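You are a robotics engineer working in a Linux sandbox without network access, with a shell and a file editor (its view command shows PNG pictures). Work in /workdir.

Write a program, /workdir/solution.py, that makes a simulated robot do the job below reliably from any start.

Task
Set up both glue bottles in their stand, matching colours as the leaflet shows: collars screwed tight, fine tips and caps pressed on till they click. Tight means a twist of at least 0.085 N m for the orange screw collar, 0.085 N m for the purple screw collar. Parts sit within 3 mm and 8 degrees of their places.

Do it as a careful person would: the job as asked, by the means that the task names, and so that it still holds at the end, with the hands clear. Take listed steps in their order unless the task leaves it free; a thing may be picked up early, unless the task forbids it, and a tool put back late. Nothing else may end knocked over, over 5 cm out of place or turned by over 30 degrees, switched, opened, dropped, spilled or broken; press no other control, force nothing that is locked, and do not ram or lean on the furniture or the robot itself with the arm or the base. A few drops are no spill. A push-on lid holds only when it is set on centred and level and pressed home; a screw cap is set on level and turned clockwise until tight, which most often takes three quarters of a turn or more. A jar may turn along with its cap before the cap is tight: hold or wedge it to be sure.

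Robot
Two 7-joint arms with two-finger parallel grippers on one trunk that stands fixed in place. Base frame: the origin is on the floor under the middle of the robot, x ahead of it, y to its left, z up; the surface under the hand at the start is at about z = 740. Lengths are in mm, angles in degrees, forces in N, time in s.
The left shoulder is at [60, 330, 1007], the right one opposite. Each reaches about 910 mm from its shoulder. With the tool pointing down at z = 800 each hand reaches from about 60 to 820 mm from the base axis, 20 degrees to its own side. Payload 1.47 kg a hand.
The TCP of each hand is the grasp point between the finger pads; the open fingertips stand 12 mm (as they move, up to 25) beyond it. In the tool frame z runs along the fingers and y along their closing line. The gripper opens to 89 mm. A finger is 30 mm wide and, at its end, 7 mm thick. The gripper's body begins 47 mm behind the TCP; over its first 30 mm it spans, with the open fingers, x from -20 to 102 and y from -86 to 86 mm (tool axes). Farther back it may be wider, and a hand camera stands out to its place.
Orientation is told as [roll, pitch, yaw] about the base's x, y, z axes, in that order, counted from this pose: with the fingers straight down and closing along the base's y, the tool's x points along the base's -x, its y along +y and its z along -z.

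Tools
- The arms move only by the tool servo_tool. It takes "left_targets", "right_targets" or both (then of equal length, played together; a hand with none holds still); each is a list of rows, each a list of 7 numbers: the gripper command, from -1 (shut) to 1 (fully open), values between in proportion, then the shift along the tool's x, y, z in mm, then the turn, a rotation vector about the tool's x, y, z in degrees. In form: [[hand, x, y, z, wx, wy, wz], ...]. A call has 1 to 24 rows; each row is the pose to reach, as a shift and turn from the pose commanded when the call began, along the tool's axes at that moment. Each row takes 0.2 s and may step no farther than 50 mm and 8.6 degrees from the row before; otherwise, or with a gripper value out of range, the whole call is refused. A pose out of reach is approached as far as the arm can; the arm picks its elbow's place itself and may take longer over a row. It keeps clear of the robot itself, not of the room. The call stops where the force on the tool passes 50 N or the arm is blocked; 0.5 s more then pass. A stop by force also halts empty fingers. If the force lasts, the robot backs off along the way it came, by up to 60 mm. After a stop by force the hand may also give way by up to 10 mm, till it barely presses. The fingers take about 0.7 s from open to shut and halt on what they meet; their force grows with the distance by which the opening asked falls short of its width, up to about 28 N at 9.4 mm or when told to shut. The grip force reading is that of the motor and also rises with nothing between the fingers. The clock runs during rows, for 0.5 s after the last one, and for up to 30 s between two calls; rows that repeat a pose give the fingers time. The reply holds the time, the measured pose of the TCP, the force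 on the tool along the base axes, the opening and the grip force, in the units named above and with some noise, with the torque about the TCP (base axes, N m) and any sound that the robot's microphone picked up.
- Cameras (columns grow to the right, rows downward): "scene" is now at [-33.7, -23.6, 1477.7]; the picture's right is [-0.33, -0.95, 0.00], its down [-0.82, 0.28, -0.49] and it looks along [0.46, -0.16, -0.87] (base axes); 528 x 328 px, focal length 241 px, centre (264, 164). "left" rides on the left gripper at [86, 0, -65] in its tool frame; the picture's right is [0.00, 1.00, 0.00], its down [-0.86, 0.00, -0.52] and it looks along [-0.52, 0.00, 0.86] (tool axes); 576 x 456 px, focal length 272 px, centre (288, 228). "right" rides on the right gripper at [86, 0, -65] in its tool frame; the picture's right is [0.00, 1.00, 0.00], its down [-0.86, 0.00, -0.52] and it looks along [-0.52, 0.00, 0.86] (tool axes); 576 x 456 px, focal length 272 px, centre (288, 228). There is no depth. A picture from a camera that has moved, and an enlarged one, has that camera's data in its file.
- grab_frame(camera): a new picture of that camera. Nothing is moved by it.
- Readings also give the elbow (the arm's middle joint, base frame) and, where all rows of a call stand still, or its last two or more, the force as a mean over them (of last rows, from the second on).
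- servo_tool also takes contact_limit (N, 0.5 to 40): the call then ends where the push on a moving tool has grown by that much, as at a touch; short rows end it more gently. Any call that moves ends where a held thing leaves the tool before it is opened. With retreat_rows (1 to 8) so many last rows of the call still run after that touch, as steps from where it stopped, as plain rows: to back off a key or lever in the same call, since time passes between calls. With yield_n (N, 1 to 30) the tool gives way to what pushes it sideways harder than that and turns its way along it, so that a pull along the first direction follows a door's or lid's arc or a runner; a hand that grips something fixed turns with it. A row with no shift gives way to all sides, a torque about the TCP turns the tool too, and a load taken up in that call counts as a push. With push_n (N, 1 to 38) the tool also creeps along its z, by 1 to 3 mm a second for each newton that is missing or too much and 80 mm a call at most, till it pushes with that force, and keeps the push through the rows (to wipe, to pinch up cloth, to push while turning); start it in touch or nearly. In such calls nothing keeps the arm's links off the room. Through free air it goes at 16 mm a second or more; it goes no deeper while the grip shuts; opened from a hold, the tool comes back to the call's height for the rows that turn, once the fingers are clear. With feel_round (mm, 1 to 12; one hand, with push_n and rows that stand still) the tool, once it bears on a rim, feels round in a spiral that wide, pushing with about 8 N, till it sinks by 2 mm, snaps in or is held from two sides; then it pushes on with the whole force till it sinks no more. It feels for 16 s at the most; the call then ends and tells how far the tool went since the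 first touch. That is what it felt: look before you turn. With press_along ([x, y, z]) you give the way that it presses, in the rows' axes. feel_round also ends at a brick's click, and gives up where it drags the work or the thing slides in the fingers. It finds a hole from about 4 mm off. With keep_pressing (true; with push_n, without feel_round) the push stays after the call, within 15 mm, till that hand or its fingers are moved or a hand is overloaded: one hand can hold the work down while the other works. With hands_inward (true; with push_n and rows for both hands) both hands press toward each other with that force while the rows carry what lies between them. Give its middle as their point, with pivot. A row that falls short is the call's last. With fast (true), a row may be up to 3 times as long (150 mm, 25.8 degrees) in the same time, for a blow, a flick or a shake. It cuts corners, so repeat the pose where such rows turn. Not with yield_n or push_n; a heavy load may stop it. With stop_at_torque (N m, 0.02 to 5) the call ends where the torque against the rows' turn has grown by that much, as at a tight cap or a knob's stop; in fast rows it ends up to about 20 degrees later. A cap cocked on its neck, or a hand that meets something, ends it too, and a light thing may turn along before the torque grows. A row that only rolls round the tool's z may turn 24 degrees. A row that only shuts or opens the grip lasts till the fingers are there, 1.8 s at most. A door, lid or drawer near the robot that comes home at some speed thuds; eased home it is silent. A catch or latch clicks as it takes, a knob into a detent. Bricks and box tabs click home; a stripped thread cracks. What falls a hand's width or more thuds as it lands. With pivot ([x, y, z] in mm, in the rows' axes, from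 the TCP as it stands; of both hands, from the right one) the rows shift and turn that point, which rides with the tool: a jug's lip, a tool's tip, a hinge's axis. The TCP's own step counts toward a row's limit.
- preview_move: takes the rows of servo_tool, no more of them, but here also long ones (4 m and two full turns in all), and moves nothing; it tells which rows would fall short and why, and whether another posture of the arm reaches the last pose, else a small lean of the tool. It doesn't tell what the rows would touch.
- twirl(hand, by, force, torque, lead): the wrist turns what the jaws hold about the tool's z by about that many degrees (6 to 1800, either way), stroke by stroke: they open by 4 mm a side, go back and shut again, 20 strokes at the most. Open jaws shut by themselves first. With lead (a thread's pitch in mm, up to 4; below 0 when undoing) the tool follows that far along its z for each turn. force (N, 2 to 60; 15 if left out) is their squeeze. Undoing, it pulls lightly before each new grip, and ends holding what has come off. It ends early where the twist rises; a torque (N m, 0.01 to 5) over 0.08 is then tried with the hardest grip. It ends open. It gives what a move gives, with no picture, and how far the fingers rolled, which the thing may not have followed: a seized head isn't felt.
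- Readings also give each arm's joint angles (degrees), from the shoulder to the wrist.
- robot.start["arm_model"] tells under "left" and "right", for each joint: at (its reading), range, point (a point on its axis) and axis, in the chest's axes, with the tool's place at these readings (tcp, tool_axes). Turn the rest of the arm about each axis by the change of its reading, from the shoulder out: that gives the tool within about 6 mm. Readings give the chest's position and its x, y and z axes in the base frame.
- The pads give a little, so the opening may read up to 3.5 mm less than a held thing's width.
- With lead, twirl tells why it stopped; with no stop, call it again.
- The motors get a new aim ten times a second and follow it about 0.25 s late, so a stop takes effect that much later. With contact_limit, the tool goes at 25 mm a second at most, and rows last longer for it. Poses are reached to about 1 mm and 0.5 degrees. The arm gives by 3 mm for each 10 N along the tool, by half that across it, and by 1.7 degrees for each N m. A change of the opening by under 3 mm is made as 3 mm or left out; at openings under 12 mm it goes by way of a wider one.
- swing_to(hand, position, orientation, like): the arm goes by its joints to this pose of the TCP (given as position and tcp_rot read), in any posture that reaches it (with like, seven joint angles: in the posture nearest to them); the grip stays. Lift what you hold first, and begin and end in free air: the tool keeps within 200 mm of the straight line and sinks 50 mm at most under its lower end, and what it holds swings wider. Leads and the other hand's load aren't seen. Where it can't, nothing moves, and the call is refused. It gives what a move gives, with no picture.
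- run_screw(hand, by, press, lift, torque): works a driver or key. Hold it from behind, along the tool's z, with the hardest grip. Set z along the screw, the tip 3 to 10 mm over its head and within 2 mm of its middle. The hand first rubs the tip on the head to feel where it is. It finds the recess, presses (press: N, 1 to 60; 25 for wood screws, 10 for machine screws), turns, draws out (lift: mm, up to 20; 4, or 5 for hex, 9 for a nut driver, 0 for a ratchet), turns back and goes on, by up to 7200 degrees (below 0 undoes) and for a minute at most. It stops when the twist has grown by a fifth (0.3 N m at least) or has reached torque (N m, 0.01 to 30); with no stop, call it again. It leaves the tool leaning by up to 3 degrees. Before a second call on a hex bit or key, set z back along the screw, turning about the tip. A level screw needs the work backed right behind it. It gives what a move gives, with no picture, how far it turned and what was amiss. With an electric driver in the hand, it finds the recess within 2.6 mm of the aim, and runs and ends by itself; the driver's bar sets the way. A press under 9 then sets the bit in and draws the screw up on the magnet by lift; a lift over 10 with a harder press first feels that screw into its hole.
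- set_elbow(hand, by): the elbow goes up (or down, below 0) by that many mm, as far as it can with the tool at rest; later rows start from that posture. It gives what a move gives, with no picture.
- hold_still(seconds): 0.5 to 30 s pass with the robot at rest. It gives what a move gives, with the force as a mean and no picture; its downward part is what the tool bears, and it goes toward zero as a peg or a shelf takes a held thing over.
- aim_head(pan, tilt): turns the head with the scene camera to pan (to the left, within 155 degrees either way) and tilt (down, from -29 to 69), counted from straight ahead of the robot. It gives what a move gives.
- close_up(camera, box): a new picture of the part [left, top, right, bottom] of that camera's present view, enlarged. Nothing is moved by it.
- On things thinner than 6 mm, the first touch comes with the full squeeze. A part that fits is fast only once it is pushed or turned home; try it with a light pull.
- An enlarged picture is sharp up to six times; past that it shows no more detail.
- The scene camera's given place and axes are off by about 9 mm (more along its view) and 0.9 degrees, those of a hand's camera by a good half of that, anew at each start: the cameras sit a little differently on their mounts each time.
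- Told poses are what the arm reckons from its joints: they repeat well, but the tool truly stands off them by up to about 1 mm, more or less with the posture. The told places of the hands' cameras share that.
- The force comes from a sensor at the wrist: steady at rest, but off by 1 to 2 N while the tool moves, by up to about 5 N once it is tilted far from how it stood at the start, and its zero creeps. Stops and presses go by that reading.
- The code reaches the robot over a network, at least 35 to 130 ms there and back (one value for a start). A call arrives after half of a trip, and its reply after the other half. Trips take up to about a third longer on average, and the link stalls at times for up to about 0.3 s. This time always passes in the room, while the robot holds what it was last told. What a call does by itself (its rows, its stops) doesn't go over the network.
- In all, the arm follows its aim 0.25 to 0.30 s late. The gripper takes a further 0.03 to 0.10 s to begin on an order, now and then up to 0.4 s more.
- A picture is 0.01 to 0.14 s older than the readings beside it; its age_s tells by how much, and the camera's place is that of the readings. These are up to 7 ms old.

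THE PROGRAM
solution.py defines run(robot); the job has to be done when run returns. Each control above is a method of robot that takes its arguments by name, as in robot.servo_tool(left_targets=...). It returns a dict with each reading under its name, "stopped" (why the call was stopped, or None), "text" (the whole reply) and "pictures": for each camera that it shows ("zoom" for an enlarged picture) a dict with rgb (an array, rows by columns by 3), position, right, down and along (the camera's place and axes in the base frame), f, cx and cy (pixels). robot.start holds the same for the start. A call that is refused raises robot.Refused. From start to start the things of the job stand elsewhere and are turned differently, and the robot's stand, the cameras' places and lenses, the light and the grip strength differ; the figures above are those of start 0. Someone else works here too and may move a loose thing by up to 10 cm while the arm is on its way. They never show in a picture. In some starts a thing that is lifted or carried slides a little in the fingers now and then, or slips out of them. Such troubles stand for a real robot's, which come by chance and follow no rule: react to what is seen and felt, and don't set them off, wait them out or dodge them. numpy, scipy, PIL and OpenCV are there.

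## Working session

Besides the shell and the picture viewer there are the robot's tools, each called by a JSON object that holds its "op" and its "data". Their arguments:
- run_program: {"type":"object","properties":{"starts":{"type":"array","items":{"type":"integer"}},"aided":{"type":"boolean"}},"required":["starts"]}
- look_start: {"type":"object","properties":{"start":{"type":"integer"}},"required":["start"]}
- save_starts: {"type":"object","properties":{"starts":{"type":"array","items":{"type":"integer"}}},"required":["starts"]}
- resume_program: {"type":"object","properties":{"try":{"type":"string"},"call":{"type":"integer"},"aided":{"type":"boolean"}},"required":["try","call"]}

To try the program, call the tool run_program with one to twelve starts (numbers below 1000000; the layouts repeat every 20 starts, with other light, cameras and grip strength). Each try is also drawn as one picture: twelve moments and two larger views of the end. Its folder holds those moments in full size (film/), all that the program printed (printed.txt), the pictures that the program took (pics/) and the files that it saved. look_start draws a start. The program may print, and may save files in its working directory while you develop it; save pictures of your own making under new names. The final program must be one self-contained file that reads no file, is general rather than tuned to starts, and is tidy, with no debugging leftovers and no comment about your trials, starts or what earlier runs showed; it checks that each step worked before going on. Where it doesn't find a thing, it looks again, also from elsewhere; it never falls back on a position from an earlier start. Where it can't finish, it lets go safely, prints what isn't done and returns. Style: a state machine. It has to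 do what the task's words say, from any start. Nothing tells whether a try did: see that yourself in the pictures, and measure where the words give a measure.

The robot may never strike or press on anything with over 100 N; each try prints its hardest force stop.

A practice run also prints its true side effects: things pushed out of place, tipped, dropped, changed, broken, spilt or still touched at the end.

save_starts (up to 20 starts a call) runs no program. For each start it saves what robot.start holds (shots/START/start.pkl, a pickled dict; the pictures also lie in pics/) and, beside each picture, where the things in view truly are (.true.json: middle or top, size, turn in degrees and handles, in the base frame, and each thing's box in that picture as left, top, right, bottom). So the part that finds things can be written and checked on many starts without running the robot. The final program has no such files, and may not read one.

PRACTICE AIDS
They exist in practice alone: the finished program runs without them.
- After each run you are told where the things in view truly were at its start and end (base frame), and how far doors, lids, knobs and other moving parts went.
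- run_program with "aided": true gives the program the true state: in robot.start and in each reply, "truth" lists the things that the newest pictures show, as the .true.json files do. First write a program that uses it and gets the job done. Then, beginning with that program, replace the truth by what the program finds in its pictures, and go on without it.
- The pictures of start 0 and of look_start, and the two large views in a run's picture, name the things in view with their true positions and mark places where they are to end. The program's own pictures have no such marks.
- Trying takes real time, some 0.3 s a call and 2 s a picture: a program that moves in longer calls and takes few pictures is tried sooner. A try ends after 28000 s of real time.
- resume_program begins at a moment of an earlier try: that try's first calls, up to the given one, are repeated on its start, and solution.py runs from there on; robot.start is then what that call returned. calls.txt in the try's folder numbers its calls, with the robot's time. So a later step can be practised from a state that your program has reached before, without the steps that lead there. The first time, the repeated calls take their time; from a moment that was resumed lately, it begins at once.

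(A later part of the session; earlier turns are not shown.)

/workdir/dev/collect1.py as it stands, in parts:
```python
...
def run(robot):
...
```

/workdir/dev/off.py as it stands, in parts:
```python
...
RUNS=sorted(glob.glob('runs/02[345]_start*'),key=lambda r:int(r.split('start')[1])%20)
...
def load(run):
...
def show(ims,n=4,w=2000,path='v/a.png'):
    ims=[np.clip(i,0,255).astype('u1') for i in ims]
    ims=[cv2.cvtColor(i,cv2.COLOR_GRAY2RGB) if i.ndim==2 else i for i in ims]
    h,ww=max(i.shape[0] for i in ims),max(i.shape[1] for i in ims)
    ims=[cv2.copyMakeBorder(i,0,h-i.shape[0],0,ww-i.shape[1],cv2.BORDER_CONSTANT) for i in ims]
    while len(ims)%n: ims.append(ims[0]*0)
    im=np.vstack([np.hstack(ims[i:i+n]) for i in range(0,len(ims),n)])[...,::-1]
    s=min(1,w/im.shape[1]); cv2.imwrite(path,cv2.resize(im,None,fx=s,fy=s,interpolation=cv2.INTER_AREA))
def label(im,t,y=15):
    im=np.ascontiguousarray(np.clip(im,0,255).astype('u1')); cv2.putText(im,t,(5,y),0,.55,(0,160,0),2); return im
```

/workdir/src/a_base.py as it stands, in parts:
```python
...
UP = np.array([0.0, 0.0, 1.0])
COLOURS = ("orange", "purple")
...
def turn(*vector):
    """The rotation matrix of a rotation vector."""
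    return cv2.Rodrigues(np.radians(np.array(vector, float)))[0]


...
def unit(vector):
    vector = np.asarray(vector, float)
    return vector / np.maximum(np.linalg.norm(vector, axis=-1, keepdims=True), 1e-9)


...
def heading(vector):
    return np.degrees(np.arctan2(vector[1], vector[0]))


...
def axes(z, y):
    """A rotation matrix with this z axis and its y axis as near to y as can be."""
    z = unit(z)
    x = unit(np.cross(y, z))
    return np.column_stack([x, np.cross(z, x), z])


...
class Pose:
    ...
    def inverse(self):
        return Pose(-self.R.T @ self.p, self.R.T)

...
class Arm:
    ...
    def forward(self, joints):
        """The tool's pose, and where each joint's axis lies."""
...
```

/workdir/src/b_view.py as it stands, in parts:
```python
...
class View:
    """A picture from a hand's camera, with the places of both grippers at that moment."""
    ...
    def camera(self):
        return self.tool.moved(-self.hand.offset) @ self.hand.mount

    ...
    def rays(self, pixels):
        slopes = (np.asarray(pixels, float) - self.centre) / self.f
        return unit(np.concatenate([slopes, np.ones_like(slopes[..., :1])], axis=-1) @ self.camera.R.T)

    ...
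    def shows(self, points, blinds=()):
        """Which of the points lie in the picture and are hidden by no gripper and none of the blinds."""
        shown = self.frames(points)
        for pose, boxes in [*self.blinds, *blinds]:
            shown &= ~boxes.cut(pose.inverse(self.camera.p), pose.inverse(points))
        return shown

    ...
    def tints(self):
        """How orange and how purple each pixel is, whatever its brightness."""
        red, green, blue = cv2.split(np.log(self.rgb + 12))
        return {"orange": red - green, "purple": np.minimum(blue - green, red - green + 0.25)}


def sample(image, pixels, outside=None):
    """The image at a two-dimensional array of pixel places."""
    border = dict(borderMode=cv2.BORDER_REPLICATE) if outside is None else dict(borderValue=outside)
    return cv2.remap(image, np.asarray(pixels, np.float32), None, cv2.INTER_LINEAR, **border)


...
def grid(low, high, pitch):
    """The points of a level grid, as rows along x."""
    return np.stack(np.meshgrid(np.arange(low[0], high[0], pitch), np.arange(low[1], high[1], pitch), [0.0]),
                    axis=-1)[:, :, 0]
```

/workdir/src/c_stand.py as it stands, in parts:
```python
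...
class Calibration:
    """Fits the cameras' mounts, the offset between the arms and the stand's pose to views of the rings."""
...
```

```bash
cd /workdir; cat > t2.py <<'EOF'
exec(open('dev/off.py').read())
def project(self, points, camera=None):
    seen = (camera or self.camera).inverse(points)
    x=seen[..., :2] / np.maximum(seen[..., 2:], 1)
    k=getattr(self.hand,'lens',(0,0))
    return self.f*x*(1+k[0]+k[1]*np.minimum((x**2).sum(-1,keepdims=True),2)) + self.centre
View.project=project
class C2(Calibration):
    SPREAD=np.r_[Calibration.SPREAD,[.02,.05]*2]
    def apply(s,values):
        for h,k in zip(s.hands,values[22:].reshape(2,2)): h.lens=k
        return super().apply(values[:22])
for r in RUNS:
    H,V,T=load(r)
    S=np.array(T['glue bottle stand']['centre'])+[0,0,14]
    st=Pose(S+[2,3,0],np.eye(3))
    use=[v for v in V if v.tag in('stand','survey','leaflet') and v.shows(st(np.array([[0,-40,0],[0,40,0.]]))).all() or v.tag=='stand']
    c=C2(list(H.values()),use,st); st,miss=c.run()
    print(r[-7:],len(use),st.p-S,'%.1f'%(heading(st.R[:,0])),'miss %.3f'%miss,c.values[4:13],c.values[13:22],c.values[22:]*100,V[0].f)
EOF
python3 t2.py
```

```text
_start0 17 [-0.19 -0.07  0.62] -0.2 miss 0.178 [-3.88 -6.25 12.56 -0.23  0.26 -0.13  0.38  0.65 -0.62] [ 2.17 -0.36  1.58  0.03  0.35  0.34 -0.38 -0.65  0.71] [-0.28 -0.2  -0.8   0.21] 271.6
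start21 17 [0.39 0.36 0.17] -0.0 miss 0.161 [ 1.26 -1.73 -0.43 -0.46 -0.55 -0.01  0.55  0.09 -0.17] [ 1.68 -2.02 -4.26 -0.02  0.03 -0.04 -0.55 -0.09  0.19] [ 0.07 -0.08  0.4   0.43] 271.6
start22 16 [ 0.01 -0.12  0.52] -0.1 miss 0.106 [ 2.15  1.61 -2.34  0.54 -0.17  0.62  0.04  0.12  0.05] [-4.48  0.26  7.82  0.69  0.11 -0.09 -0.04 -0.12 -0.01] [-0.56  0.62 -0.37  0.13] 271.6
start23 17 [-0.07  0.38  0.16] 0.0 miss 0.115 [-2.99 -1.53 -2.47  0.04  0.5  -0.24 -0.09  0.05 -0.14] [ 2.58 -8.47 -0.2   0.08 -0.3   0.4   0.09 -0.06  0.15] [-0.19  0.13 -0.84  0.47] 271.6
start44 17 [ 0.35 -0.43  0.01] -0.1 miss 0.159 [ 7.7  -1.27 -0.08 -0.28 -0.35  0.01 -0.85  0.   -0.93] [ 4.12  0.75 -5.37  0.55 -0.82  0.29  0.85 -0.    0.93] [-1.56  0.38  1.05  0.41] 271.6
_start4 17 [0.19 0.93 0.42] 0.2 miss 0.134 [ 6.72  0.83 -6.17  0.95 -0.45  0.57 -0.26 -0.13 -0.43] [-1.51  0.13  5.67 -0.24  0.36 -0.39  0.26  0.13  0.48] [-0.4  -0.02 -1.73  0.66] 271.6
_start5 17 [-0.05 -0.03 -0.02] 0.1 miss 0.123 [-5.45 -3.41  5.28 -0.53  0.17 -0.49 -0.06 -0.03  0.37] [ 1.82 -6.53 11.99 -0.11  0.15  0.1   0.06  0.03 -0.37] [ 0.17  0.3  -0.39  0.13] 271.6
start45 17 [ 0.28 -0.11  0.22] 0.0 miss 0.145 [ 2.67 -0.23  3.14  0.57  0.23 -0.25  0.1  -0.01  0.26] [ 0.46  5.51  0.01 -0.2  -0.13 -0.04 -0.1   0.   -0.24] [-0.13  0.28 -0.31 -0.24] 271.6
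start26 17 [ 0.97  0.36 -1.73] -0.3 miss 0.301 [-4.86 -2.25 12.61 -0.09 -0.63 -0.03 -0.41 -0.01 -1.84] [-6.91 -1.29  5.7   0.15  0.9   0.38  0.41  0.01  1.01] [-1.18  0.21 -1.43  1.1 ] 271.6
start27 14 [-0.06  0.33  0.1 ] -0.1 miss 0.157 [-1.1  -1.33 -5.08  0.36  0.22  0.43 -0.22  0.12 -0.3 ] [ 1.33  2.98  4.87  0.12 -0.45 -0.04  0.22 -0.12  0.3 ] [-0.05  0.12 -0.32  0.84] 271.6
start28 16 [-0.   -0.18 -0.42] 0.1 miss 0.213 [-0.31  4.58  8.98  0.56 -0.09 -0.64  0.43 -0.61  0.  ] [ 2.54 -0.94 -6.85 -0.03 -0.29  0.34 -0.43  0.61 -0.03] [-2.45  0.24 -0.43 -0.08] 271.6
start29 15 [ 0.37 -0.16 -0.46] -0.0 miss 0.194 [-0.04 -1.89 -0.4  -0.21  0.53  0.16  0.43 -0.7   0.  ] [ 8.22 -4.33 -8.9   0.25 -0.13  0.35 -0.43  0.69 -0.03] [ 0.99 -0.31  0.24 -0.48] 271.6
start30 18 [-0.01  0.1   0.56] 0.0 miss 0.091 [ 2.5  -0.84 -1.74  0.13  0.01 -0.24 -0.01 -0.04  0.37] [-0.94 -5.25  9.53  0.08 -0.15 -0.76  0.01  0.04 -0.32] [ 0.12  0.03 -1.    0.13] 271.6
start31 17 [ 0.15  0.14 -0.06] -0.0 miss 0.128 [-0.81 -1.85  4.26  0.48  0.54 -0.29 -0.5   0.38 -0.73] [ 4.6   0.47 -2.99 -0.24 -0.3  -0.44  0.5  -0.38  0.72] [-0.3   0.07 -0.28  0.  ] 271.6
start32 18 [-0.38  0.38  0.69] 0.1 miss 0.281 [-3.8   2.54  8.33  0.33 -0.01 -0.25  0.41 -0.23  0.11] [ 3.53 -3.43  0.39 -0.08 -0.07  0.18 -0.42  0.23 -0.06] [-2.3   0.52 -0.41  0.32] 271.6
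start33 16 [ 0.18  0.75 -0.13] 0.1 miss 0.142 [-2.16 -1.59 -0.37 -0.05  0.4  -0.29  0.02  0.06 -0.18] [-0.42 -6.54  7.03 -0.03 -0.03 -0.23 -0.02 -0.06  0.16] [-1.05  0.37  0.45  0.25] 271.6
start34 15 [-0.28  0.    0.48] 0.1 miss 0.138 [-0.13  0.85  2.19 -0.6  -0.12 -0.17 -0.13 -0.14 -0.54] [-2.21 -0.4  -2.51 -0.77 -0.52  0.07  0.13  0.14  0.6 ] [-0.17  0.23 -0.54 -0.18] 271.6
start35 15 [-0.01  0.86  0.01] -0.1 miss 0.131 [ 2.17 -2.62  9.89 -0.27  0.13  0.1   0.11  0.68 -0.32] [-6.59 -3.75  4.81  0.35  0.45  0.21 -0.11 -0.68  0.32] [-0.65 -0.12 -0.79  0.51] 271.6
start36 17 [-0.19  0.25 -0.16] 0.0 miss 0.148 [-4.21 -3.18  1.58 -0.41  0.01 -0.21 -0.16 -0.14 -0.25] [ 1.72  0.63 10.87 -0.32  0.07  0.39  0.16  0.14  0.23] [ 0.14  0.32 -0.16  0.22] 271.6
start37 15 [-0.26  0.57 -0.63] 0.0 miss 0.180 [ 9.53 -1.16  2.51 -0.19  0.01 -0.77 -0.25 -0.01 -0.17] [ 5.31 -3.15 -9.06  0.61 -0.05  0.12  0.24  0.01  0.12] [-1.28  0.59  0.27  0.07] 271.6
start38 18 [ 0.33 -0.01  0.17] -0.0 miss 0.177 [ 0.21  2.36 -2.51 -0.18  0.23  0.19  0.14  0.22 -0.24] [ 0.07 -1.7  -4.54 -0.18  0.15 -0.32 -0.14 -0.22  0.25] [-0.65  0.11 -0.3   0.01] 271.6
start39 16 [-0.13 -0.26 -0.25] -0.1 miss 0.110 [-4.16 -3.72  9.11 -0.18 -0.21  0.34 -0.41  0.06  0.12] [-1.25  1.8   5.   -0.41 -0.28  0.28  0.41 -0.06 -0.14] [-0.37  0.02 -0.92  0.26] 271.6
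```

```bash
cd /workdir; cat > t2.py <<'EOF'
exec(open('dev/off.py').read())
old=View.__init__
def init(s,hand,pic):
    old(s,hand,pic)
    pose,pts,dirs=hand.arm.forward(hand.joints)
    s.J=np.c_[np.cross(dirs,pose.p-pts)*np.pi/180,dirs].T
View.__init__=init
def cam(s):
    e=s.J@getattr(s.hand,'dq',np.zeros(7))
    return Pose(s.tool.p-s.hand.offset+e[:3],turn(*e[3:])@s.tool.R)@s.hand.mount
View.camera=property(cam)
class C2(Calibration):
    SPREAD=np.r_[[30, 30, 3, 10] + [8, 8, 8, 1, 1, 1, 0.3, 0.3, 0.3] * 2,[.06]*14]
    def apply(s,values):
        for h,k in zip(s.hands,values[22:].reshape(2,7)): h.dq=k
        return super().apply(values[:22])
for r in RUNS:
    H,V,T=load(r)
    S=np.array(T['glue bottle stand']['centre'])+[0,0,14]
    st=Pose(S+[2,3,0],np.eye(3))
    use=[v for v in V if v.tag in('stand','survey','leaflet') and v.shows(st(np.array([[0,-40,0],[0,40,0.]]))).all() or v.tag=='stand']
    c=C2(list(H.values()),use,st); st,miss=c.run()
    print(r[-7:],len(use),st.p-S,'%.1f'%(heading(st.R[:,0])),'miss %.3f'%miss,c.values[4:13],c.values[13:22],c.values[22:])
EOF
python3 t2.py
```

```text
_start0 17 [0.66 0.64 0.43] 0.1 miss 0.097 [-3.41 -6.43 11.23 -0.24  0.27 -0.18 -0.19  0.39  0.28] [ 2.04 -1.25  1.64 -0.06  0.6   0.03  0.18 -0.39 -0.27] [-0.02 -0.01 -0.07 -0.02  0.09  0.06  0.    0.12 -0.06 -0.09 -0.02 -0.04 -0.22  0.  ]
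start21 17 [ 0.19  0.73 -0.55] 0.1 miss 0.108 [ 1.42 -1.94 -0.41 -0.47 -0.59 -0.08 -0.06  0.21 -0.18] [ 1.13 -2.36 -2.3  -0.04 -0.   -0.14  0.06 -0.21  0.17] [-0.11 -0.01  0.14  0.11 -0.01 -0.    0.   -0.04  0.02  0.08 -0.03 -0.07 -0.05 -0.  ]
start22 16 [0.54 0.25 0.33] -0.1 miss 0.090 [ 2.67  1.81 -3.25  0.55 -0.16  0.69 -0.02  0.28  0.02] [-4.25  0.1   7.43  0.68  0.15 -0.17  0.02 -0.28 -0.02] [-0.08  0.03 -0.03 -0.01  0.03 -0.03 -0.   -0.05  0.03 -0.01 -0.05  0.05 -0.04 -0.  ]
start23 17 [1.13 0.02 1.18] -0.0 miss 0.111 [-2.81 -1.29 -2.97  0.04  0.52 -0.15 -0.06  0.79 -0.34] [ 3.13 -8.68 -1.27  0.05 -0.22  0.35  0.06 -0.8   0.38] [-0.1  -0.03 -0.01 -0.07 -0.02  0.   -0.   -0.02 -0.29 -0.13  0.13 -0.02 -0.04  0.01]
start44 17 [0.53 0.77 0.46] 0.1 miss 0.106 [ 9.08 -1.23 -3.83 -0.25 -0.2  -0.02  0.38  0.38  0.48] [ 3.27  0.58 -2.23  0.54 -1.    0.25 -0.38 -0.38 -0.45] [ 0.1  -0.22 -0.28  0.08 -0.05  0.04 -0.   -0.08  0.05  0.24  0.03 -0.06 -0.01 -0.  ]
_start4 17 [ 0.2   0.53 -0.37] 0.1 miss 0.122 [ 6.73  1.09 -6.95  0.97 -0.32  0.64  0.09 -0.01 -0.51] [ 0.39 -0.3   2.34 -0.38  0.39 -0.37 -0.09  0.01  0.48] [ 0.05  0.11 -0.03 -0.06 -0.04 -0.06 -0.   -0.   -0.   -0.04  0.1   0.04 -0.05  0.  ]
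_start5 17 [0.75 0.83 1.62] 0.2 miss 0.124 [-5.6  -3.24  6.02 -0.52  0.13 -0.44  0.09 -0.21  0.24] [ 1.88 -6.83 11.11 -0.19  0.3   0.07 -0.09  0.21 -0.21] [-0.01 -0.21 -0.08  0.02 -0.03  0.01  0.   -0.06 -0.18  0.09 -0.01 -0.01 -0.05  0.  ]
start45 17 [-0.37  1.29 -0.74] 0.3 miss 0.105 [ 2.89 -0.37  2.56  0.58  0.2  -0.31 -0.01  0.    1.08] [ 1.31  4.56  1.39 -0.38 -0.18 -0.13  0.01 -0.   -1.9 ] [-0.22 -0.03  0.07  0.13  0.06  0.03 -0.   -0.08 -0.04  0.22  0.14 -0.07 -0.21 -0.  ]
start26 17 [0.58 1.18 0.13] 0.1 miss 0.112 [-2.7  -2.3   6.64 -0.02 -0.7  -0.18  0.01 -0.15  0.77] [-4.87 -0.26  3.51  0.43  0.76  0.35 -0.01  0.15 -0.74] [-0.02 -0.18 -0.26 -0.    0.29  0.16  0.   -0.03 -0.02  0.06 -0.03  0.19  0.03  0.  ]
start27 14 [ 0.68  0.81 -0.91] -0.1 miss 0.103 [-1.09 -0.73 -4.81  0.4   0.22  0.66 -0.4   0.47  0.2 ] [ 1.06  3.22  4.83  0.08 -0.22 -0.03  0.4  -0.47 -0.21] [-0.24  0.03  0.08  0.01  0.04 -0.06 -0.01  0.19  0.07 -0.29 -0.02  0.16 -0.1   0.  ]
start28 16 [-0.1  -0.32 -0.4 ] -0.1 miss 0.112 [ 1.97  5.29  3.05  0.59  0.08 -0.3  -0.09  1.11 -1.01] [ 3.47 -0.48 -7.46  0.01 -0.36  0.5   0.09 -1.13  0.87] [-0.24  0.17  0.02  0.08  0.17 -0.02 -0.   -0.01 -0.34 -0.17  0.29  0.06  0.02  0.  ]
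start29 15 [1.35 1.33 2.88] 0.0 miss 0.144 [-0.12 -1.76  0.86 -0.26  0.19  0.23  0.04 -0.32  0.43] [ 8.37 -4.69 -6.88  0.19 -0.21  0.28 -0.04  0.32 -0.34] [ 0.16 -0.24 -0.28 -0.02 -0.11  0.23  0.    0.04 -0.49 -0.01  0.12 -0.04 -0.09  0.  ]
start30 18 [ 0.07 -0.05  0.77] 0.0 miss 0.082 [ 2.61 -0.73 -0.9   0.16 -0.06 -0.23 -0.31 -0.21 -0.11] [ 0.17 -5.37  8.83  0.03 -0.12 -0.74  0.31  0.21  0.12] [-0.07 -0.06  0.1   0.06  0.03 -0.04  0.    0.21 -0.34 -0.22  0.21  0.01 -0.1  -0.  ]
start31 17 [ 0.9  -0.56  0.41] -0.0 miss 0.113 [-0.53 -1.73  3.77  0.5   0.56 -0.24  0.03 -0.08  0.84] [ 4.76  0.37 -2.92 -0.27 -0.27 -0.44 -0.03  0.08 -0.75] [ 0.1  -0.19 -0.08 -0.08  0.05 -0.02  0.    0.08  0.01 -0.1   0.05  0.   -0.07  0.  ]
start32 18 [ 0.61 -0.1   1.25] 0.0 miss 0.090 [-1.79  3.21  6.33  0.47  0.07 -0.25 -0.03  0.18  0.14] [ 3.91 -3.82 -0.04 -0.11 -0.04  0.06  0.03 -0.18 -0.12] [-0.12 -0.48  0.23  0.33 -0.32 -0.2   0.   -0.09 -0.08  0.01 -0.04 -0.14 -0.02 -0.  ]
start33 16 [ 0.69 -0.02 -0.63] 0.1 miss 0.100 [-1.36 -1.52 -2.   -0.06  0.51 -0.22  0.23  0.74  1.11] [-0.47 -6.63  9.2  -0.04 -0.18 -0.25 -0.23 -0.75 -1.74] [ 0.02 -0.23 -0.06  0.08  0.03 -0.06 -0.   -0.39  0.07  0.27  0.14 -0.04 -0.12 -0.  ]
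start34 15 [0.36 1.29 2.91] 0.2 miss 0.112 [ 0.23  1.27  1.68 -0.49 -0.17 -0.21 -0.44 -0.05 -0.11] [-1.58 -0.47 -2.39 -0.77 -0.5   0.04  0.44  0.05  0.13] [-0.11 -0.41  0.    0.22 -0.03  0.04  0.    0.09 -0.38 -0.04  0.1   0.02 -0.11 -0.  ]
start35 15 [-0.3   0.1  -0.73] -0.1 miss 0.079 [ 2.94 -2.56  9.21 -0.28  0.11  0.18 -0.04  0.7  -0.04] [-5.76 -3.79  3.99  0.34  0.41  0.25  0.04 -0.71  0.03] [-0.01 -0.11  0.06  0.15  0.1  -0.13  0.   -0.   -0.   -0.02  0.11 -0.04 -0.04  0.  ]
start36 17 [-0.18  0.76  0.05] 0.1 miss 0.111 [-4.45 -2.92  1.12 -0.37  0.   -0.26  0.06 -0.11  0.07] [ 1.94  0.43 11.16 -0.37  0.03  0.37 -0.06  0.11 -0.07] [ 0.19  0.13 -0.18 -0.14 -0.14  0.12  0.    0.04 -0.04  0.    0.03  0.02 -0.03 -0.  ]
start37 15 [0.89 0.93 3.  ] 0.1 miss 0.149 [11.19 -1.32  1.82 -0.2  -0.04 -0.79  0.04  0.11  0.01] [ 5.17 -3.67 -6.6   0.47 -0.14  0.11 -0.04 -0.11  0.01] [ 0.07 -0.76 -0.19  0.35  0.06 -0.09 -0.    0.02 -0.68 -0.    0.3  -0.06 -0.07  0.01]
start38 18 [1.09 2.02 0.39] 0.3 miss 0.116 [ 0.95  2.52 -4.23 -0.08  0.25  0.13 -0.2   0.03 -0.05] [ 0.09 -2.36 -3.12 -0.29  0.2  -0.51  0.2  -0.03  0.06] [-0.01 -0.1  -0.19  0.11  0.05  0.01  0.    0.16 -0.14 -0.04 -0.05  0.02 -0.2   0.  ]
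start39 16 [ 0.4  -0.21  0.06] -0.1 miss 0.084 [-4.1  -3.62  8.15 -0.17 -0.11  0.39 -0.14  0.2  -0.88] [-0.29  1.84  3.85 -0.4  -0.25  0.26  0.14 -0.2   0.9 ] [-0.04  0.19 -0.04 -0.13  0.   -0.01 -0.    0.04 -0.4  -0.07  0.2   0.05 -0.05 -0.  ]
```

```bash
cd /workdir; cat > t2.py <<'EOF'
exec(open('dev/off.py').read())
for r in RUNS:
    T=pickle.load(open(r+'/log.pkl','rb'))['truth']
    S=np.array(T['glue bottle stand']['centre'])
    print(r[-7:],S,[(n,np.round(np.array(t['centre'])-S*[1,1,0]).tolist(),t['yaw'],t.get('size')) for n,t in T.items() if n.split()[0] not in COLOURS and 'foam' not in n and 'stand' not in n and 'board' not in n])
print(list(T))
EOF
python3 t2.py | cut -c1-420
```

```text
_start0 [430. -70. 763.] [('glue bottle leaflet', [282.0, -39.0, 873.0], -92.0, [420.0, 193.0, 265.0])]
start21 [480. -70. 763.] [('glue bottle leaflet', [269.0, -77.0, 873.0], -93.0, [420.0, 193.0, 265.0])]
start22 [430.  80. 763.] [('glue bottle leaflet', [257.0, -118.0, 873.0], -101.0, [420.0, 193.0, 265.0])]
start23 [480. -20. 763.] [('glue bottle leaflet', [275.0, 50.0, 873.0], -95.0, [420.0, 193.0, 265.0])]
start44 [480. -20. 763.] [('glue bottle leaflet', [274.0, -84.0, 873.0], -98.0, [420.0, 193.0, 265.0])]
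_start4 [480. -20. 763.] [('glue bottle leaflet', [274.0, -84.0, 873.0], -98.0, [420.0, 193.0, 265.0])]
_start5 [530. 130. 763.] [('glue bottle leaflet', [275.0, 80.0, 873.0], -86.0, [420.0, 193.0, 265.0])]
start45 [530. 130. 763.] [('glue bottle leaflet', [275.0, 80.0, 873.0], -86.0, [420.0, 193.0, 265.0])]
start26 [530. 130. 763.] [('glue bottle leaflet', [261.0, -111.0, 873.0], -95.0, [420.0, 193.0, 265.0])]
start27 [430. 130. 763.] [('glue bottle leaflet', [273.0, 100.0, 873.0], -89.0, [420.0, 193.0, 265.0])]
start28 [430.  80. 763.] [('glue bottle leaflet', [259.0, -92.0, 873.0], -99.0, [420.0, 193.0, 265.0])]
start29 [580.  30. 763.] [('glue bottle leaflet', [276.0, -51.0, 873.0], -103.0, [420.0, 193.0, 265.0])]
start30 [530.  30. 763.] [('glue bottle leaflet', [264.0, -130.0, 873.0], -76.0, [420.0, 193.0, 265.0])]
start31 [480.  80. 763.] [('glue bottle leaflet', [290.0, -48.0, 873.0], -105.0, [420.0, 193.0, 265.0])]
start32 [530. -20. 763.] [('glue bottle leaflet', [260.0, 59.0, 873.0], -87.0, [420.0, 193.0, 265.0])]
start33 [430.  30. 763.] [('glue bottle leaflet', [278.0, 11.0, 873.0], -93.0, [420.0, 193.0, 265.0])]
start34 [580. -20. 763.] [('glue bottle leaflet', [247.0, -62.0, 873.0], -92.0, [420.0, 193.0, 265.0])]
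start35 [480. 130. 763.] [('glue bottle leaflet', [238.0, 103.0, 873.0], -91.0, [420.0, 193.0, 265.0])]
start36 [480.  30. 763.] [('glue bottle leaflet', [286.0, -67.0, 873.0], -82.0, [420.0, 193.0, 265.0])]
start37 [580. -20. 763.] [('glue bottle leaflet', [293.0, 82.0, 873.0], -94.0, [420.0, 193.0, 265.0])]
start38 [530.  30. 763.] [('glue bottle leaflet', [283.0, 33.0, 873.0], -98.0, [420.0, 193.0, 265.0])]
start39 [430. -20. 763.] [('glue bottle leaflet', [244.0, 8.0, 873.0], -97.0, [420.0, 193.0, 265.0])]
['orange label glue bottle', 'purple label glue bottle', 'orange screw collar', 'orange fine tip', 'orange tall cap', 'purple screw collar', 'purple fine tip', 'purple tall cap', 'foam sticker f', 'red foam heart', 'glue bottle stand', 'glue parts board', 'glue bottle leaflet', 'foam sticker o', 'foam sticker p', 'foam sticker c', 'foam sticker r']
```

View /workdir/start0/pics/000_scene.png

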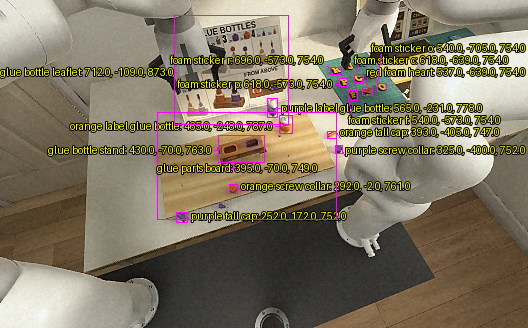

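```bash
cd /workdir; cat > src/d_leaflet.py <<'EOF'


# --------------------------------------------------------------------------------------------- the leaflet

LEAFLET_HALF_WIDTH = 210.0
LEAFLET_LENGTH = 300.0


def triangulate(first, first_pixels, second, second_pixels):
    """Where pairs of rays come nearest to each other, and how near."""
    a, b = first.rays(first_pixels), second.rays(second_pixels)
    base, cross = second.camera.p - first.camera.p, np.cross(a, b)
    square = np.maximum((cross ** 2).sum(axis=-1, keepdims=True), 1e-9)
    on_a = first.camera.p + a * (np.cross(base, b) * cross).sum(axis=-1, keepdims=True) / square
    on_b = second.camera.p + b * (np.cross(base, a) * cross).sum(axis=-1, keepdims=True) / square
    return (on_a + on_b) / 2, np.linalg.norm(on_a - on_b, axis=-1)


def stereo_points(first, second):
    """The places of the features that two views share."""
    finder = cv2.SIFT_create(contrastThreshold=0.02)
    (keys, marks), (other_keys, other_marks) = (
        finder.detectAndCompute(cv2.cvtColor(view.rgb, cv2.COLOR_RGB2GRAY).astype(np.uint8), None)
        for view in (first, second))
    if len(keys) < 2 or len(other_keys) < 2:
        return np.zeros((0, 3))
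    pairs = np.array([(keys[best.queryIdx].pt, other_keys[best.trainIdx].pt)
                      for best, second_best in cv2.BFMatcher().knnMatch(marks, other_marks, k=2)
                      if best.distance < 0.8 * second_best.distance]).reshape(-1, 2, 2)
    points, miss = triangulate(first, pairs[:, 0], second, pairs[:, 1])
    return points[miss < 3]


def find_leaflet(points, stand, table):
    """The printed face: origin in the middle of its foot, z up its slope, x out toward the robot; or None."""
    points = points[(points[:, 2] > table + 25) & (points[:, 0] > stand.p[0] + 100)
                    & (np.linalg.norm((points - stand.p)[:, :2], axis=1) < 520)]
    if len(points) < 25:
        return None
    trios = points[np.random.default_rng(0).integers(len(points), size=(300, 3))]
    normals = unit(np.cross(trios[:, 1] - trios[:, 0], trios[:, 2] - trios[:, 0]))
    near = (abs(normals @ points.T - (normals * trios[:, 0]).sum(axis=1)[:, None]) < 5) & (abs(normals[:, :1]) > 0.5)
    face = points[near[near.sum(axis=1).argmax()]]
    if len(face) < 25:
        return None
    middle = face.mean(axis=0)
    normal = np.linalg.svd(face - middle, full_matrices=False)[2][2]
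    normal *= -np.sign(normal[0])
    rotation = axes(UP - normal[2] * normal, np.cross(UP, normal))
    across = np.percentile((face - middle) @ rotation[:, 1], [1, 99]).mean()
    return Pose(middle + rotation @ [0, across, (table - middle[2]) / rotation[2, 2]], rotation)
EOF
cat >> dev/off.py <<'EOF'
def calibrated(r):
    H,V,T=load(r); p,R,val=pickle.load(open('dev/cal.pkl','rb'))[r]
    Calibration(list(H.values()),[],Pose(p,R)).apply(val)
    return H,V,T,Pose(p,R)
EOF
cat > t2.py <<'EOF'
exec(open('dev/off.py').read())
ims=[]
for r in RUNS:
    H,V,T,st=calibrated(r)
    lv=[v for v in V if v.tag=='leaflet']; t=time.time()
    P=[stereo_points(*lv[i:i+2]) for i in(0,2)]
    tr=T['glue bottle leaflet']; F=Pose(np.array(tr['centre'],float),turn(0,0,tr['yaw']+90))
    o=[]
    for Q in (*P,np.concatenate(P)):
        lf=find_leaflet(Q,st,740)
        o.append(None if lf is None else (len(Q),F.inverse(lf.p).round(1),round(heading(-lf.R[:,0])-tr['yaw']-90,1),round(lf.tilt,1)))
    print(r[-7:],*o,'%.1f'%(time.time()-t))
    v=lv[0]; im=v.rgb.copy(); cv2.polylines(im,[v.project(lf([[0,-210,0],[0,210,0],[0,210,300],[0,-210,300]])).astype(int)],True,(0,255,0),1); ims.append(label(im,r[-7:]))
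show(ims[::2],4)
EOF
python3 t2.py
```

```text
_start0 (406, array([-101.2,    3.4, -133. ]), np.float64(0.1), np.float64(30.2)) (433, array([-100.4,    4.6, -133. ]), np.float64(-0.6), np.float64(30.2)) (839, array([-100.6,    3.8, -133. ]), np.float64(-0.3), np.float64(30.2)) 0.2
start21 (428, array([ -99.4,   15.6, -133. ]), np.float64(-0.3), np.float64(30.2)) (459, array([ -99.4,    1.9, -133. ]), np.float64(-0.3), np.float64(29.9)) (887, array([ -99.3,    5.1, -133. ]), np.float64(-0.3), np.float64(30.0)) 0.2Traceback (most recent call last):
  File "/workdir/t2.py", line 6, in <module>
    P=[stereo_points(*lv[i:i+2]) for i in(0,2)]
       ~~~~~~~~~~~~~^^^^^^^^^^^^
TypeError: stereo_points() missing 1 required positional argument: 'second'
```

View /workdir/v/a.png

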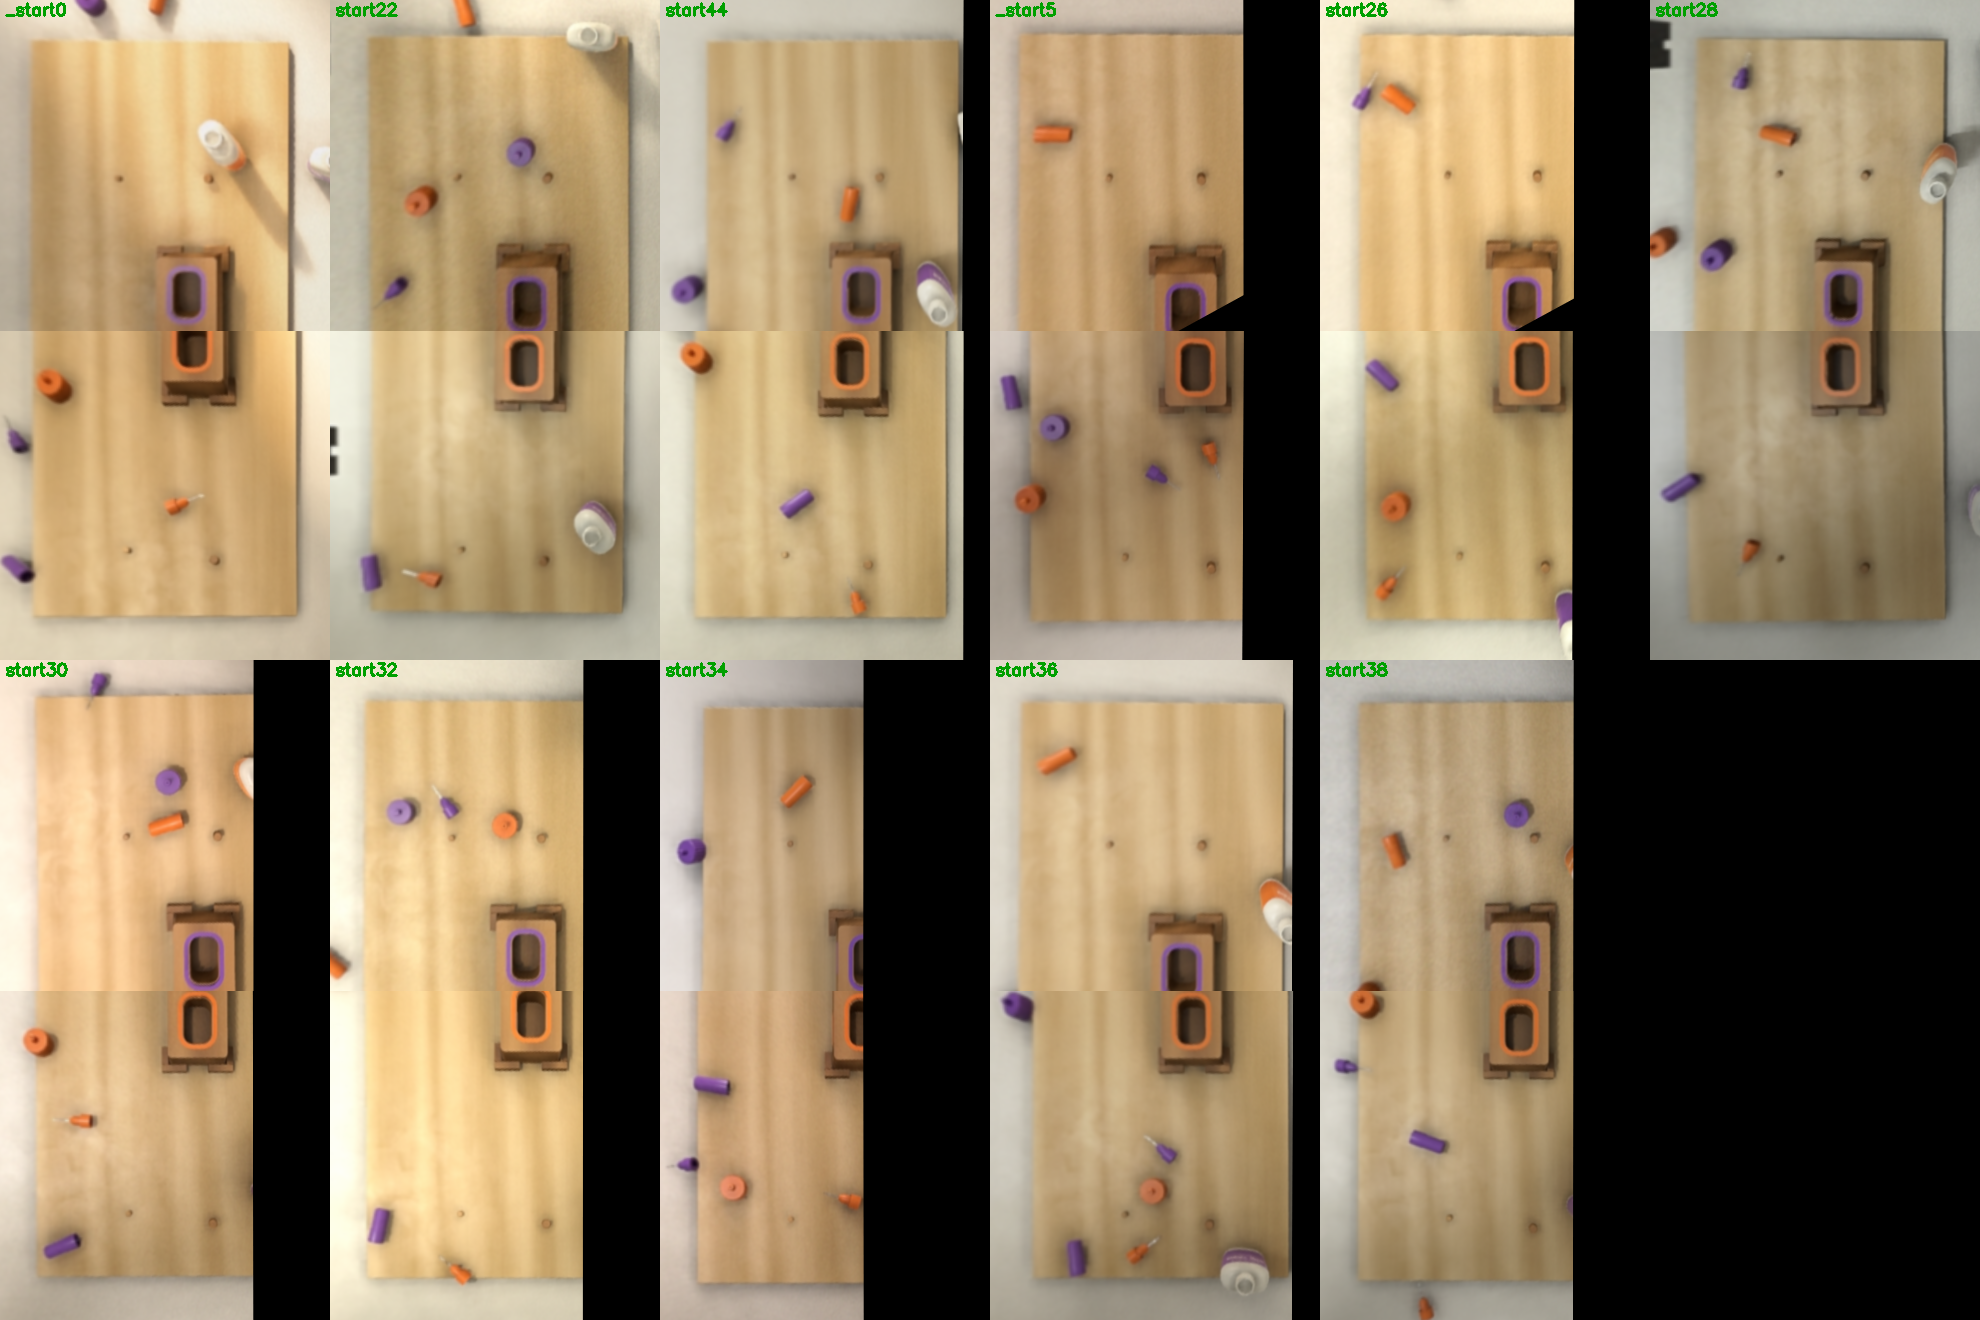

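```bash
cd /workdir; cat > t2.py <<'EOF'
exec(open('dev/off.py').read())
ims=[]
for r in RUNS:
    H,V,T,st=calibrated(r)
    lv=[v for v in V if v.tag=='leaflet']; t=time.time()
    P=[stereo_points(a,b) for a,b in zip(lv,lv[1:]) if a.hand is b.hand]
    tr=T['glue bottle leaflet']; F=Pose(np.array(tr['centre'],float),turn(0,0,tr['yaw']+90))
    o=[]
    for Q in P:
        lf=find_leaflet(Q,st,740)
        o.append(None if lf is None else '%d %s %.1f %.1f |'%(len(Q),F.inverse(lf.p).round(1)[:2],heading(-lf.R[:,0])-tr['yaw']-90,lf.tilt))
    print(r[-7:],st.p,[v.hand.name[0] for v in lv],*o)
EOF
python3 t2.py
```

```text
_start0 [429.81 -70.08 777.75] ['l', 'l', 'r', 'r'] 406 [-101.2    3.4] 0.1 30.2 | 433 [-100.4    4.6] -0.6 30.2 |
start21 [480.38 -69.64 777.09] ['l', 'l', 'r', 'r'] 428 [-99.4  15.6] -0.3 30.2 | 459 [-99.4   1.9] -0.3 29.9 |
start22 [430.01  79.89 777.54] ['l', 'r', 'r'] 422 [-99.1   3.8] 0.0 30.1 |
start23 [479.93 -19.62 777.22] ['l', 'l', 'r', 'r'] 349 [-101.     0.9] 0.3 30.0 | 401 [-100.2    0.7] 0.6 29.8 |
start44 [480.32 -20.41 777.07] ['l', 'l', 'r', 'r'] 474 [-99.6   3.9] 0.4 30.4 | 394 [-98.2   1.9] 0.5 29.9 |
_start4 [480.19 -19.07 777.54] ['l', 'l', 'r', 'r'] 450 [-99.3  11.6] 0.5 30.3 | 439 [-98.5   2.4] 0.3 29.7 |
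_start5 [529.95 129.97 776.92] ['l', 'l', 'r', 'r'] 407 [-98.2   2.5] 0.3 30.0 | 415 [-100.9   -6.7] 0.4 30.3 |
start45 [530.27 129.87 777.2 ] ['l', 'l', 'r', 'r'] 430 [-96.4   1. ] -0.3 29.7 | 353 [-96.9  -5.5] 0.5 29.7 |
start26 [530.97 130.37 775.11] ['l', 'l', 'r', 'r'] 344 [-93.4  22.8] -0.3 30.0 | 486 [-95.9   2.9] -0.4 29.4 |
start27 [429.93 130.32 777.11] ['l', 'r', 'r'] 348 [-97.3  -4.5] -0.1 30.2 |
start28 [430.    79.86 776.57] ['l', 'r', 'r'] 445 [-100.     0.6] 0.7 29.6 |
start29 [580.34  29.85 776.6 ] ['l', 'l', 'r', 'r'] 376 [-97.9   6.2] -0.3 29.9 | 484 [-98.5   1.8] -0.3 30.3 |
start30 [529.99  30.09 777.6 ] ['l', 'l', 'r', 'r'] 374 [-100.2   24.6] -0.5 30.2 | 438 [-100.    4.] -0.7 30.0 |
start31 [480.15  80.14 776.99] ['l', 'l', 'r', 'r'] 431 [-97.6   3.9] -0.0 30.0 | 376 [-99.8   0.4] -0.2 30.0 |
start32 [529.6  -19.62 777.75] ['l', 'l', 'r', 'r'] 516 [-102.8    0.1] 0.8 30.4 | 446 [-100.5    0.6] 0.3 30.2 |
start33 [430.18  30.78 776.88] ['l', 'l', 'r', 'r'] 390 [-97.8  -1.8] -0.2 30.1 | 428 [-100.9    3.1] -0.2 30.1 |
start34 [579.72 -20.   777.5 ] ['l', 'l', 'r', 'r'] 480 [-99.4   6.2] -0.4 30.3 | 463 [-98.1   4.1] -0.9 30.3 |
start35 [479.99 130.88 777.  ] ['l', 'r', 'r'] 437 [-99.6 -20. ] 0.4 30.0 |
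start36 [479.81  30.25 776.77] ['l', 'l', 'r', 'r'] 355 [-99.1   5.2] -0.3 30.3 | 427 [-100.7    4.9] -0.3 30.1 |
start37 [579.71 -19.43 776.48] ['l', 'l', 'r', 'r'] 419 [-98.1  -0.2] -0.0 30.2 | 309 [-99.1   4.4] 0.1 30.0 |
start38 [530.32  30.   777.21] ['l', 'l', 'r', 'r'] 416 [-98.5  -2.5] 0.2 29.9 | 383 [-98.8   2.5] 0.1 30.0 |
start39 [429.88 -20.26 776.84] ['l', 'l', 'r', 'r'] 482 [-99.2   3.6] -0.1 30.2 | 402 [-98.6   3.8] -0.0 30.1 |
```

```bash
cd /workdir; cat > t2.py <<'EOF'
exec(open('dev/off.py').read())
ims=[]
rows=[]
for r in RUNS:
    H,V,T,st=calibrated(r)
    sv=[v for v in V if v.tag=='survey']
    for h in H.values():
        o={k:[] for k in('o','p','board','stand','table')}
        for v in sv:
            if v.hand is not h: continue
            def val(P,c,f=np.median):
                P=np.atleast_2d(P); ok=v.shows(P)
                if ok.sum()==0: return []
                return list(sample(v.tints[c],v.project(P[ok])[None])[0])
            for n,t in T.items():
                if n.split()[0] in COLOURS and('cap' in n or 'collar' in n): o[n[0]]+=val(np.array(t['centre'],float),n.split()[0])
            o['board']+=val(st(grid((-160,-280),(-50,280),5.).reshape(-1,3)-[0,0,28]),'orange')
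            o['stand']+=val(st(grid((-26,-10),(26,10),3.).reshape(-1,3)),'orange')+val(st(grid((-26,-10),(-25,10),3.).reshape(-1,3)-[2,0,14]),'orange')
            o['table']+=val(st(grid((-195,-280),(-180,280),5.).reshape(-1,3)-[0,0,37]),'purple')
        f=lambda a,q:np.percentile(a,q) if len(a) else np.nan
        print(r[-7:],h.name[0],'orange',np.array([f(o['o'],0),f(o['o'],50)]),'board',np.array([f(o['board'],50),f(o['board'],97)]),'stand',np.array([f(o['stand'],50),f(o['stand'],97)]),'purple',np.array([f(o['p'],0),f(o['p'],50)]),'table',np.array([f(o['table'],50),f(o['table'],95)]))
    for v in (sv[0],sv[-2]): ims.append(label((v.tints['orange']*300),r[-7:]))
show(ims[::4][:8],4)
EOF
python3 t2.py
```

```text
_start0 l orange [0.66 0.66] board [0.18 0.21] stand [0.32 0.37] purple [0.19 0.53] table [-0.12  0.28]
_start0 r orange [0.59 0.64] board [0.18 0.21] stand [0.32 0.36] purple [0.42 0.48] table [-0.1   0.28]
start21 l orange [0.58 0.76] board [0.18 0.2 ] stand [0.32 0.36] purple [0.42 0.53] table [-0.09 -0.08]
start21 r orange [0.53 0.57] board [0.17 0.19] stand [0.3  0.34] purple [0.63 0.66] table [-0.08 -0.07]
start22 l orange [0.46 0.6 ] board [0.13 0.22] stand [0.26 0.3 ] purple [0.48 0.53] table [-0.07 -0.06]
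start22 r orange [0.46 0.59] board [0.16 0.2 ] stand [0.31 0.33] purple [0.51 0.53] table [-0.1  -0.09]
start23 l orange [0.24 0.66] board [0.17 0.2 ] stand [0.28 0.34] purple [0.39 0.51] table [-0.02  0.  ]
start23 r orange [0.58 0.62] board [0.19 0.22] stand [0.33 0.37] purple [0.44 0.51] table [-0.15 -0.11]
start44 l orange [0.56 0.62] board [0.13 0.17] stand [0.26 0.31] purple [0.44 0.57] table [-0.08  0.18]
start44 r orange [0.53 0.61] board [0.14 0.17] stand [0.28 0.32] purple [0.4  0.56] table [-0.06  0.  ]
_start4 l orange [0.54 0.6 ] board [0.13 0.17] stand [0.28 0.32] purple [0.6  0.65] table [-0.    0.38]
_start4 r orange [0.45 0.56] board [0.11 0.14] stand [0.24 0.29] purple [0.54 0.57] table [0.01 0.12]
_start5 l orange [0.6  0.67] board [0.18 0.24] stand [0.33 0.35] purple [0.5  0.58] table [-0.05  0.32]
_start5 r orange [0.65 0.67] board [0.2  0.25] stand [0.35 0.39] purple [0.6 0.6] table [-0.08 -0.06]
start45 l orange [0.64 0.68] board [0.17 0.25] stand [0.31 0.35] purple [0.38 0.55] table [-0.09  0.16]
start45 r orange [0.45 0.52] board [0.19 0.24] stand [0.34 0.38] purple [0.56 0.58] table [-0.1   0.18]
start26 l orange [0.54 0.61] board [0.14 0.36] stand [0.28 0.31] purple [0.52 0.56] table [-0.1  -0.03]
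start26 r orange [0.61 0.63] board [0.18 0.37] stand [0.33 0.46] purple [0.29 0.53] table [-0.1  -0.06]
start27 l orange [0.51 0.62] board [0.18 0.27] stand [0.31 0.36] purple [0.36 0.58] table [-0.04 -0.03]
start27 r orange [0.46 0.59] board [0.14 0.24] stand [0.29 0.35] purple [0.02 0.49] table [-0.04 -0.03]
start28 l orange [0.52 0.64] board [0.11 0.24] stand [0.24 0.29] purple [0.48 0.61] table [-0.03 -0.02]
start28 r orange [0.47 0.55] board [0.12 0.28] stand [0.25 0.29] purple [0.38 0.51] table [-0.05 -0.04]
start29 l orange [0.13 0.64] board [0.18 0.27] stand [0.33 0.37] purple [0.41 0.49] table [-0.11 -0.09]
start29 r orange [0.44 0.48] board [0.16 0.21] stand [0.33 0.35] purple [0.55 0.68] table [-0.09 -0.09]
start30 l orange [0.55 0.68] board [0.18 0.28] stand [0.32 0.36] purple [0.43 0.57] table [-0.07 -0.06]
start30 r orange [0.46 0.58] board [0.2  0.23] stand [0.34 0.39] purple [0.48 0.65] table [-0.08 -0.07]
start31 l orange [0.55 0.64] board [0.12 0.24] stand [0.25 0.29] purple [0.4  0.53] table [-0.04 -0.  ]
start31 r orange [0.57 0.59] board [0.15 0.29] stand [0.29 0.33] purple [0.41 0.6 ] table [-0.06 -0.05]
start32 l orange [0.44 0.57] board [0.16 0.19] stand [0.3  0.37] purple [0.54 0.55] table [-0.1  -0.06]
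start32 r orange [0.54 0.64] board [0.16 0.19] stand [0.3  0.34] purple [0.41 0.47] table [-0.09 -0.08]
start33 l orange [0.56 0.61] board [0.1  0.18] stand [0.23 0.28] purple [-0.07  0.59] table [-0.06 -0.05]
start33 r orange [0.6  0.62] board [0.17 0.19] stand [0.3  0.33] purple [0.61 0.71] table [-0.07 -0.06]
start34 l orange [0.62 0.7 ] board [0.2 0.3] stand [0.35 0.39] purple [0.48 0.57] table [-0.06 -0.05]
start34 r orange [0.52 0.57] board [0.16 0.25] stand [0.31 0.35] purple [0.54 0.7 ] table [-0.02  0.01]
start35 l orange [0.59 0.62] board [0.14 0.22] stand [0.28 0.32] purple [0.48 0.63] table [-0.03 -0.01]
start35 r orange [0.61 0.61] board [0.13 0.21] stand [0.28 0.32] purple [0.57 0.62] table [-0.03 -0.02]
start36 l orange [0.6  0.66] board [0.15 0.2 ] stand [0.29 0.33] purple [0.52 0.55] table [-0.06 -0.05]
start36 r orange [0.59 0.61] board [0.16 0.18] stand [0.3  0.34] purple [0.61 0.64] table [-0.06  0.03]
start37 l orange [0.59 0.7 ] board [0.2  0.26] stand [0.34 0.39] purple [0.48 0.61] table [-0.09 -0.07]
start37 r orange [0.51 0.52] board [0.13 0.17] stand [0.28 0.32] purple [0.33 0.51] table [-0.04  0.02]
start38 l orange [0.44 0.72] board [0.14 0.27] stand [0.28 0.32] purple [0.61 0.65] table [-0.05 -0.04]
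start38 r orange [0.56 0.61] board [0.14 0.27] stand [0.28 0.33] purple [0.61 0.69] table [-0.03 -0.02]
start39 l orange [0.55 0.58] board [0.13 0.16] stand [0.26 0.31] purple [0.42 0.64] table [-0.05 -0.02]
start39 r orange [0.55 0.56] board [0.08 0.16] stand [0.26 0.3 ] purple [0.49 0.55] table [-0.03  0.  ]
```

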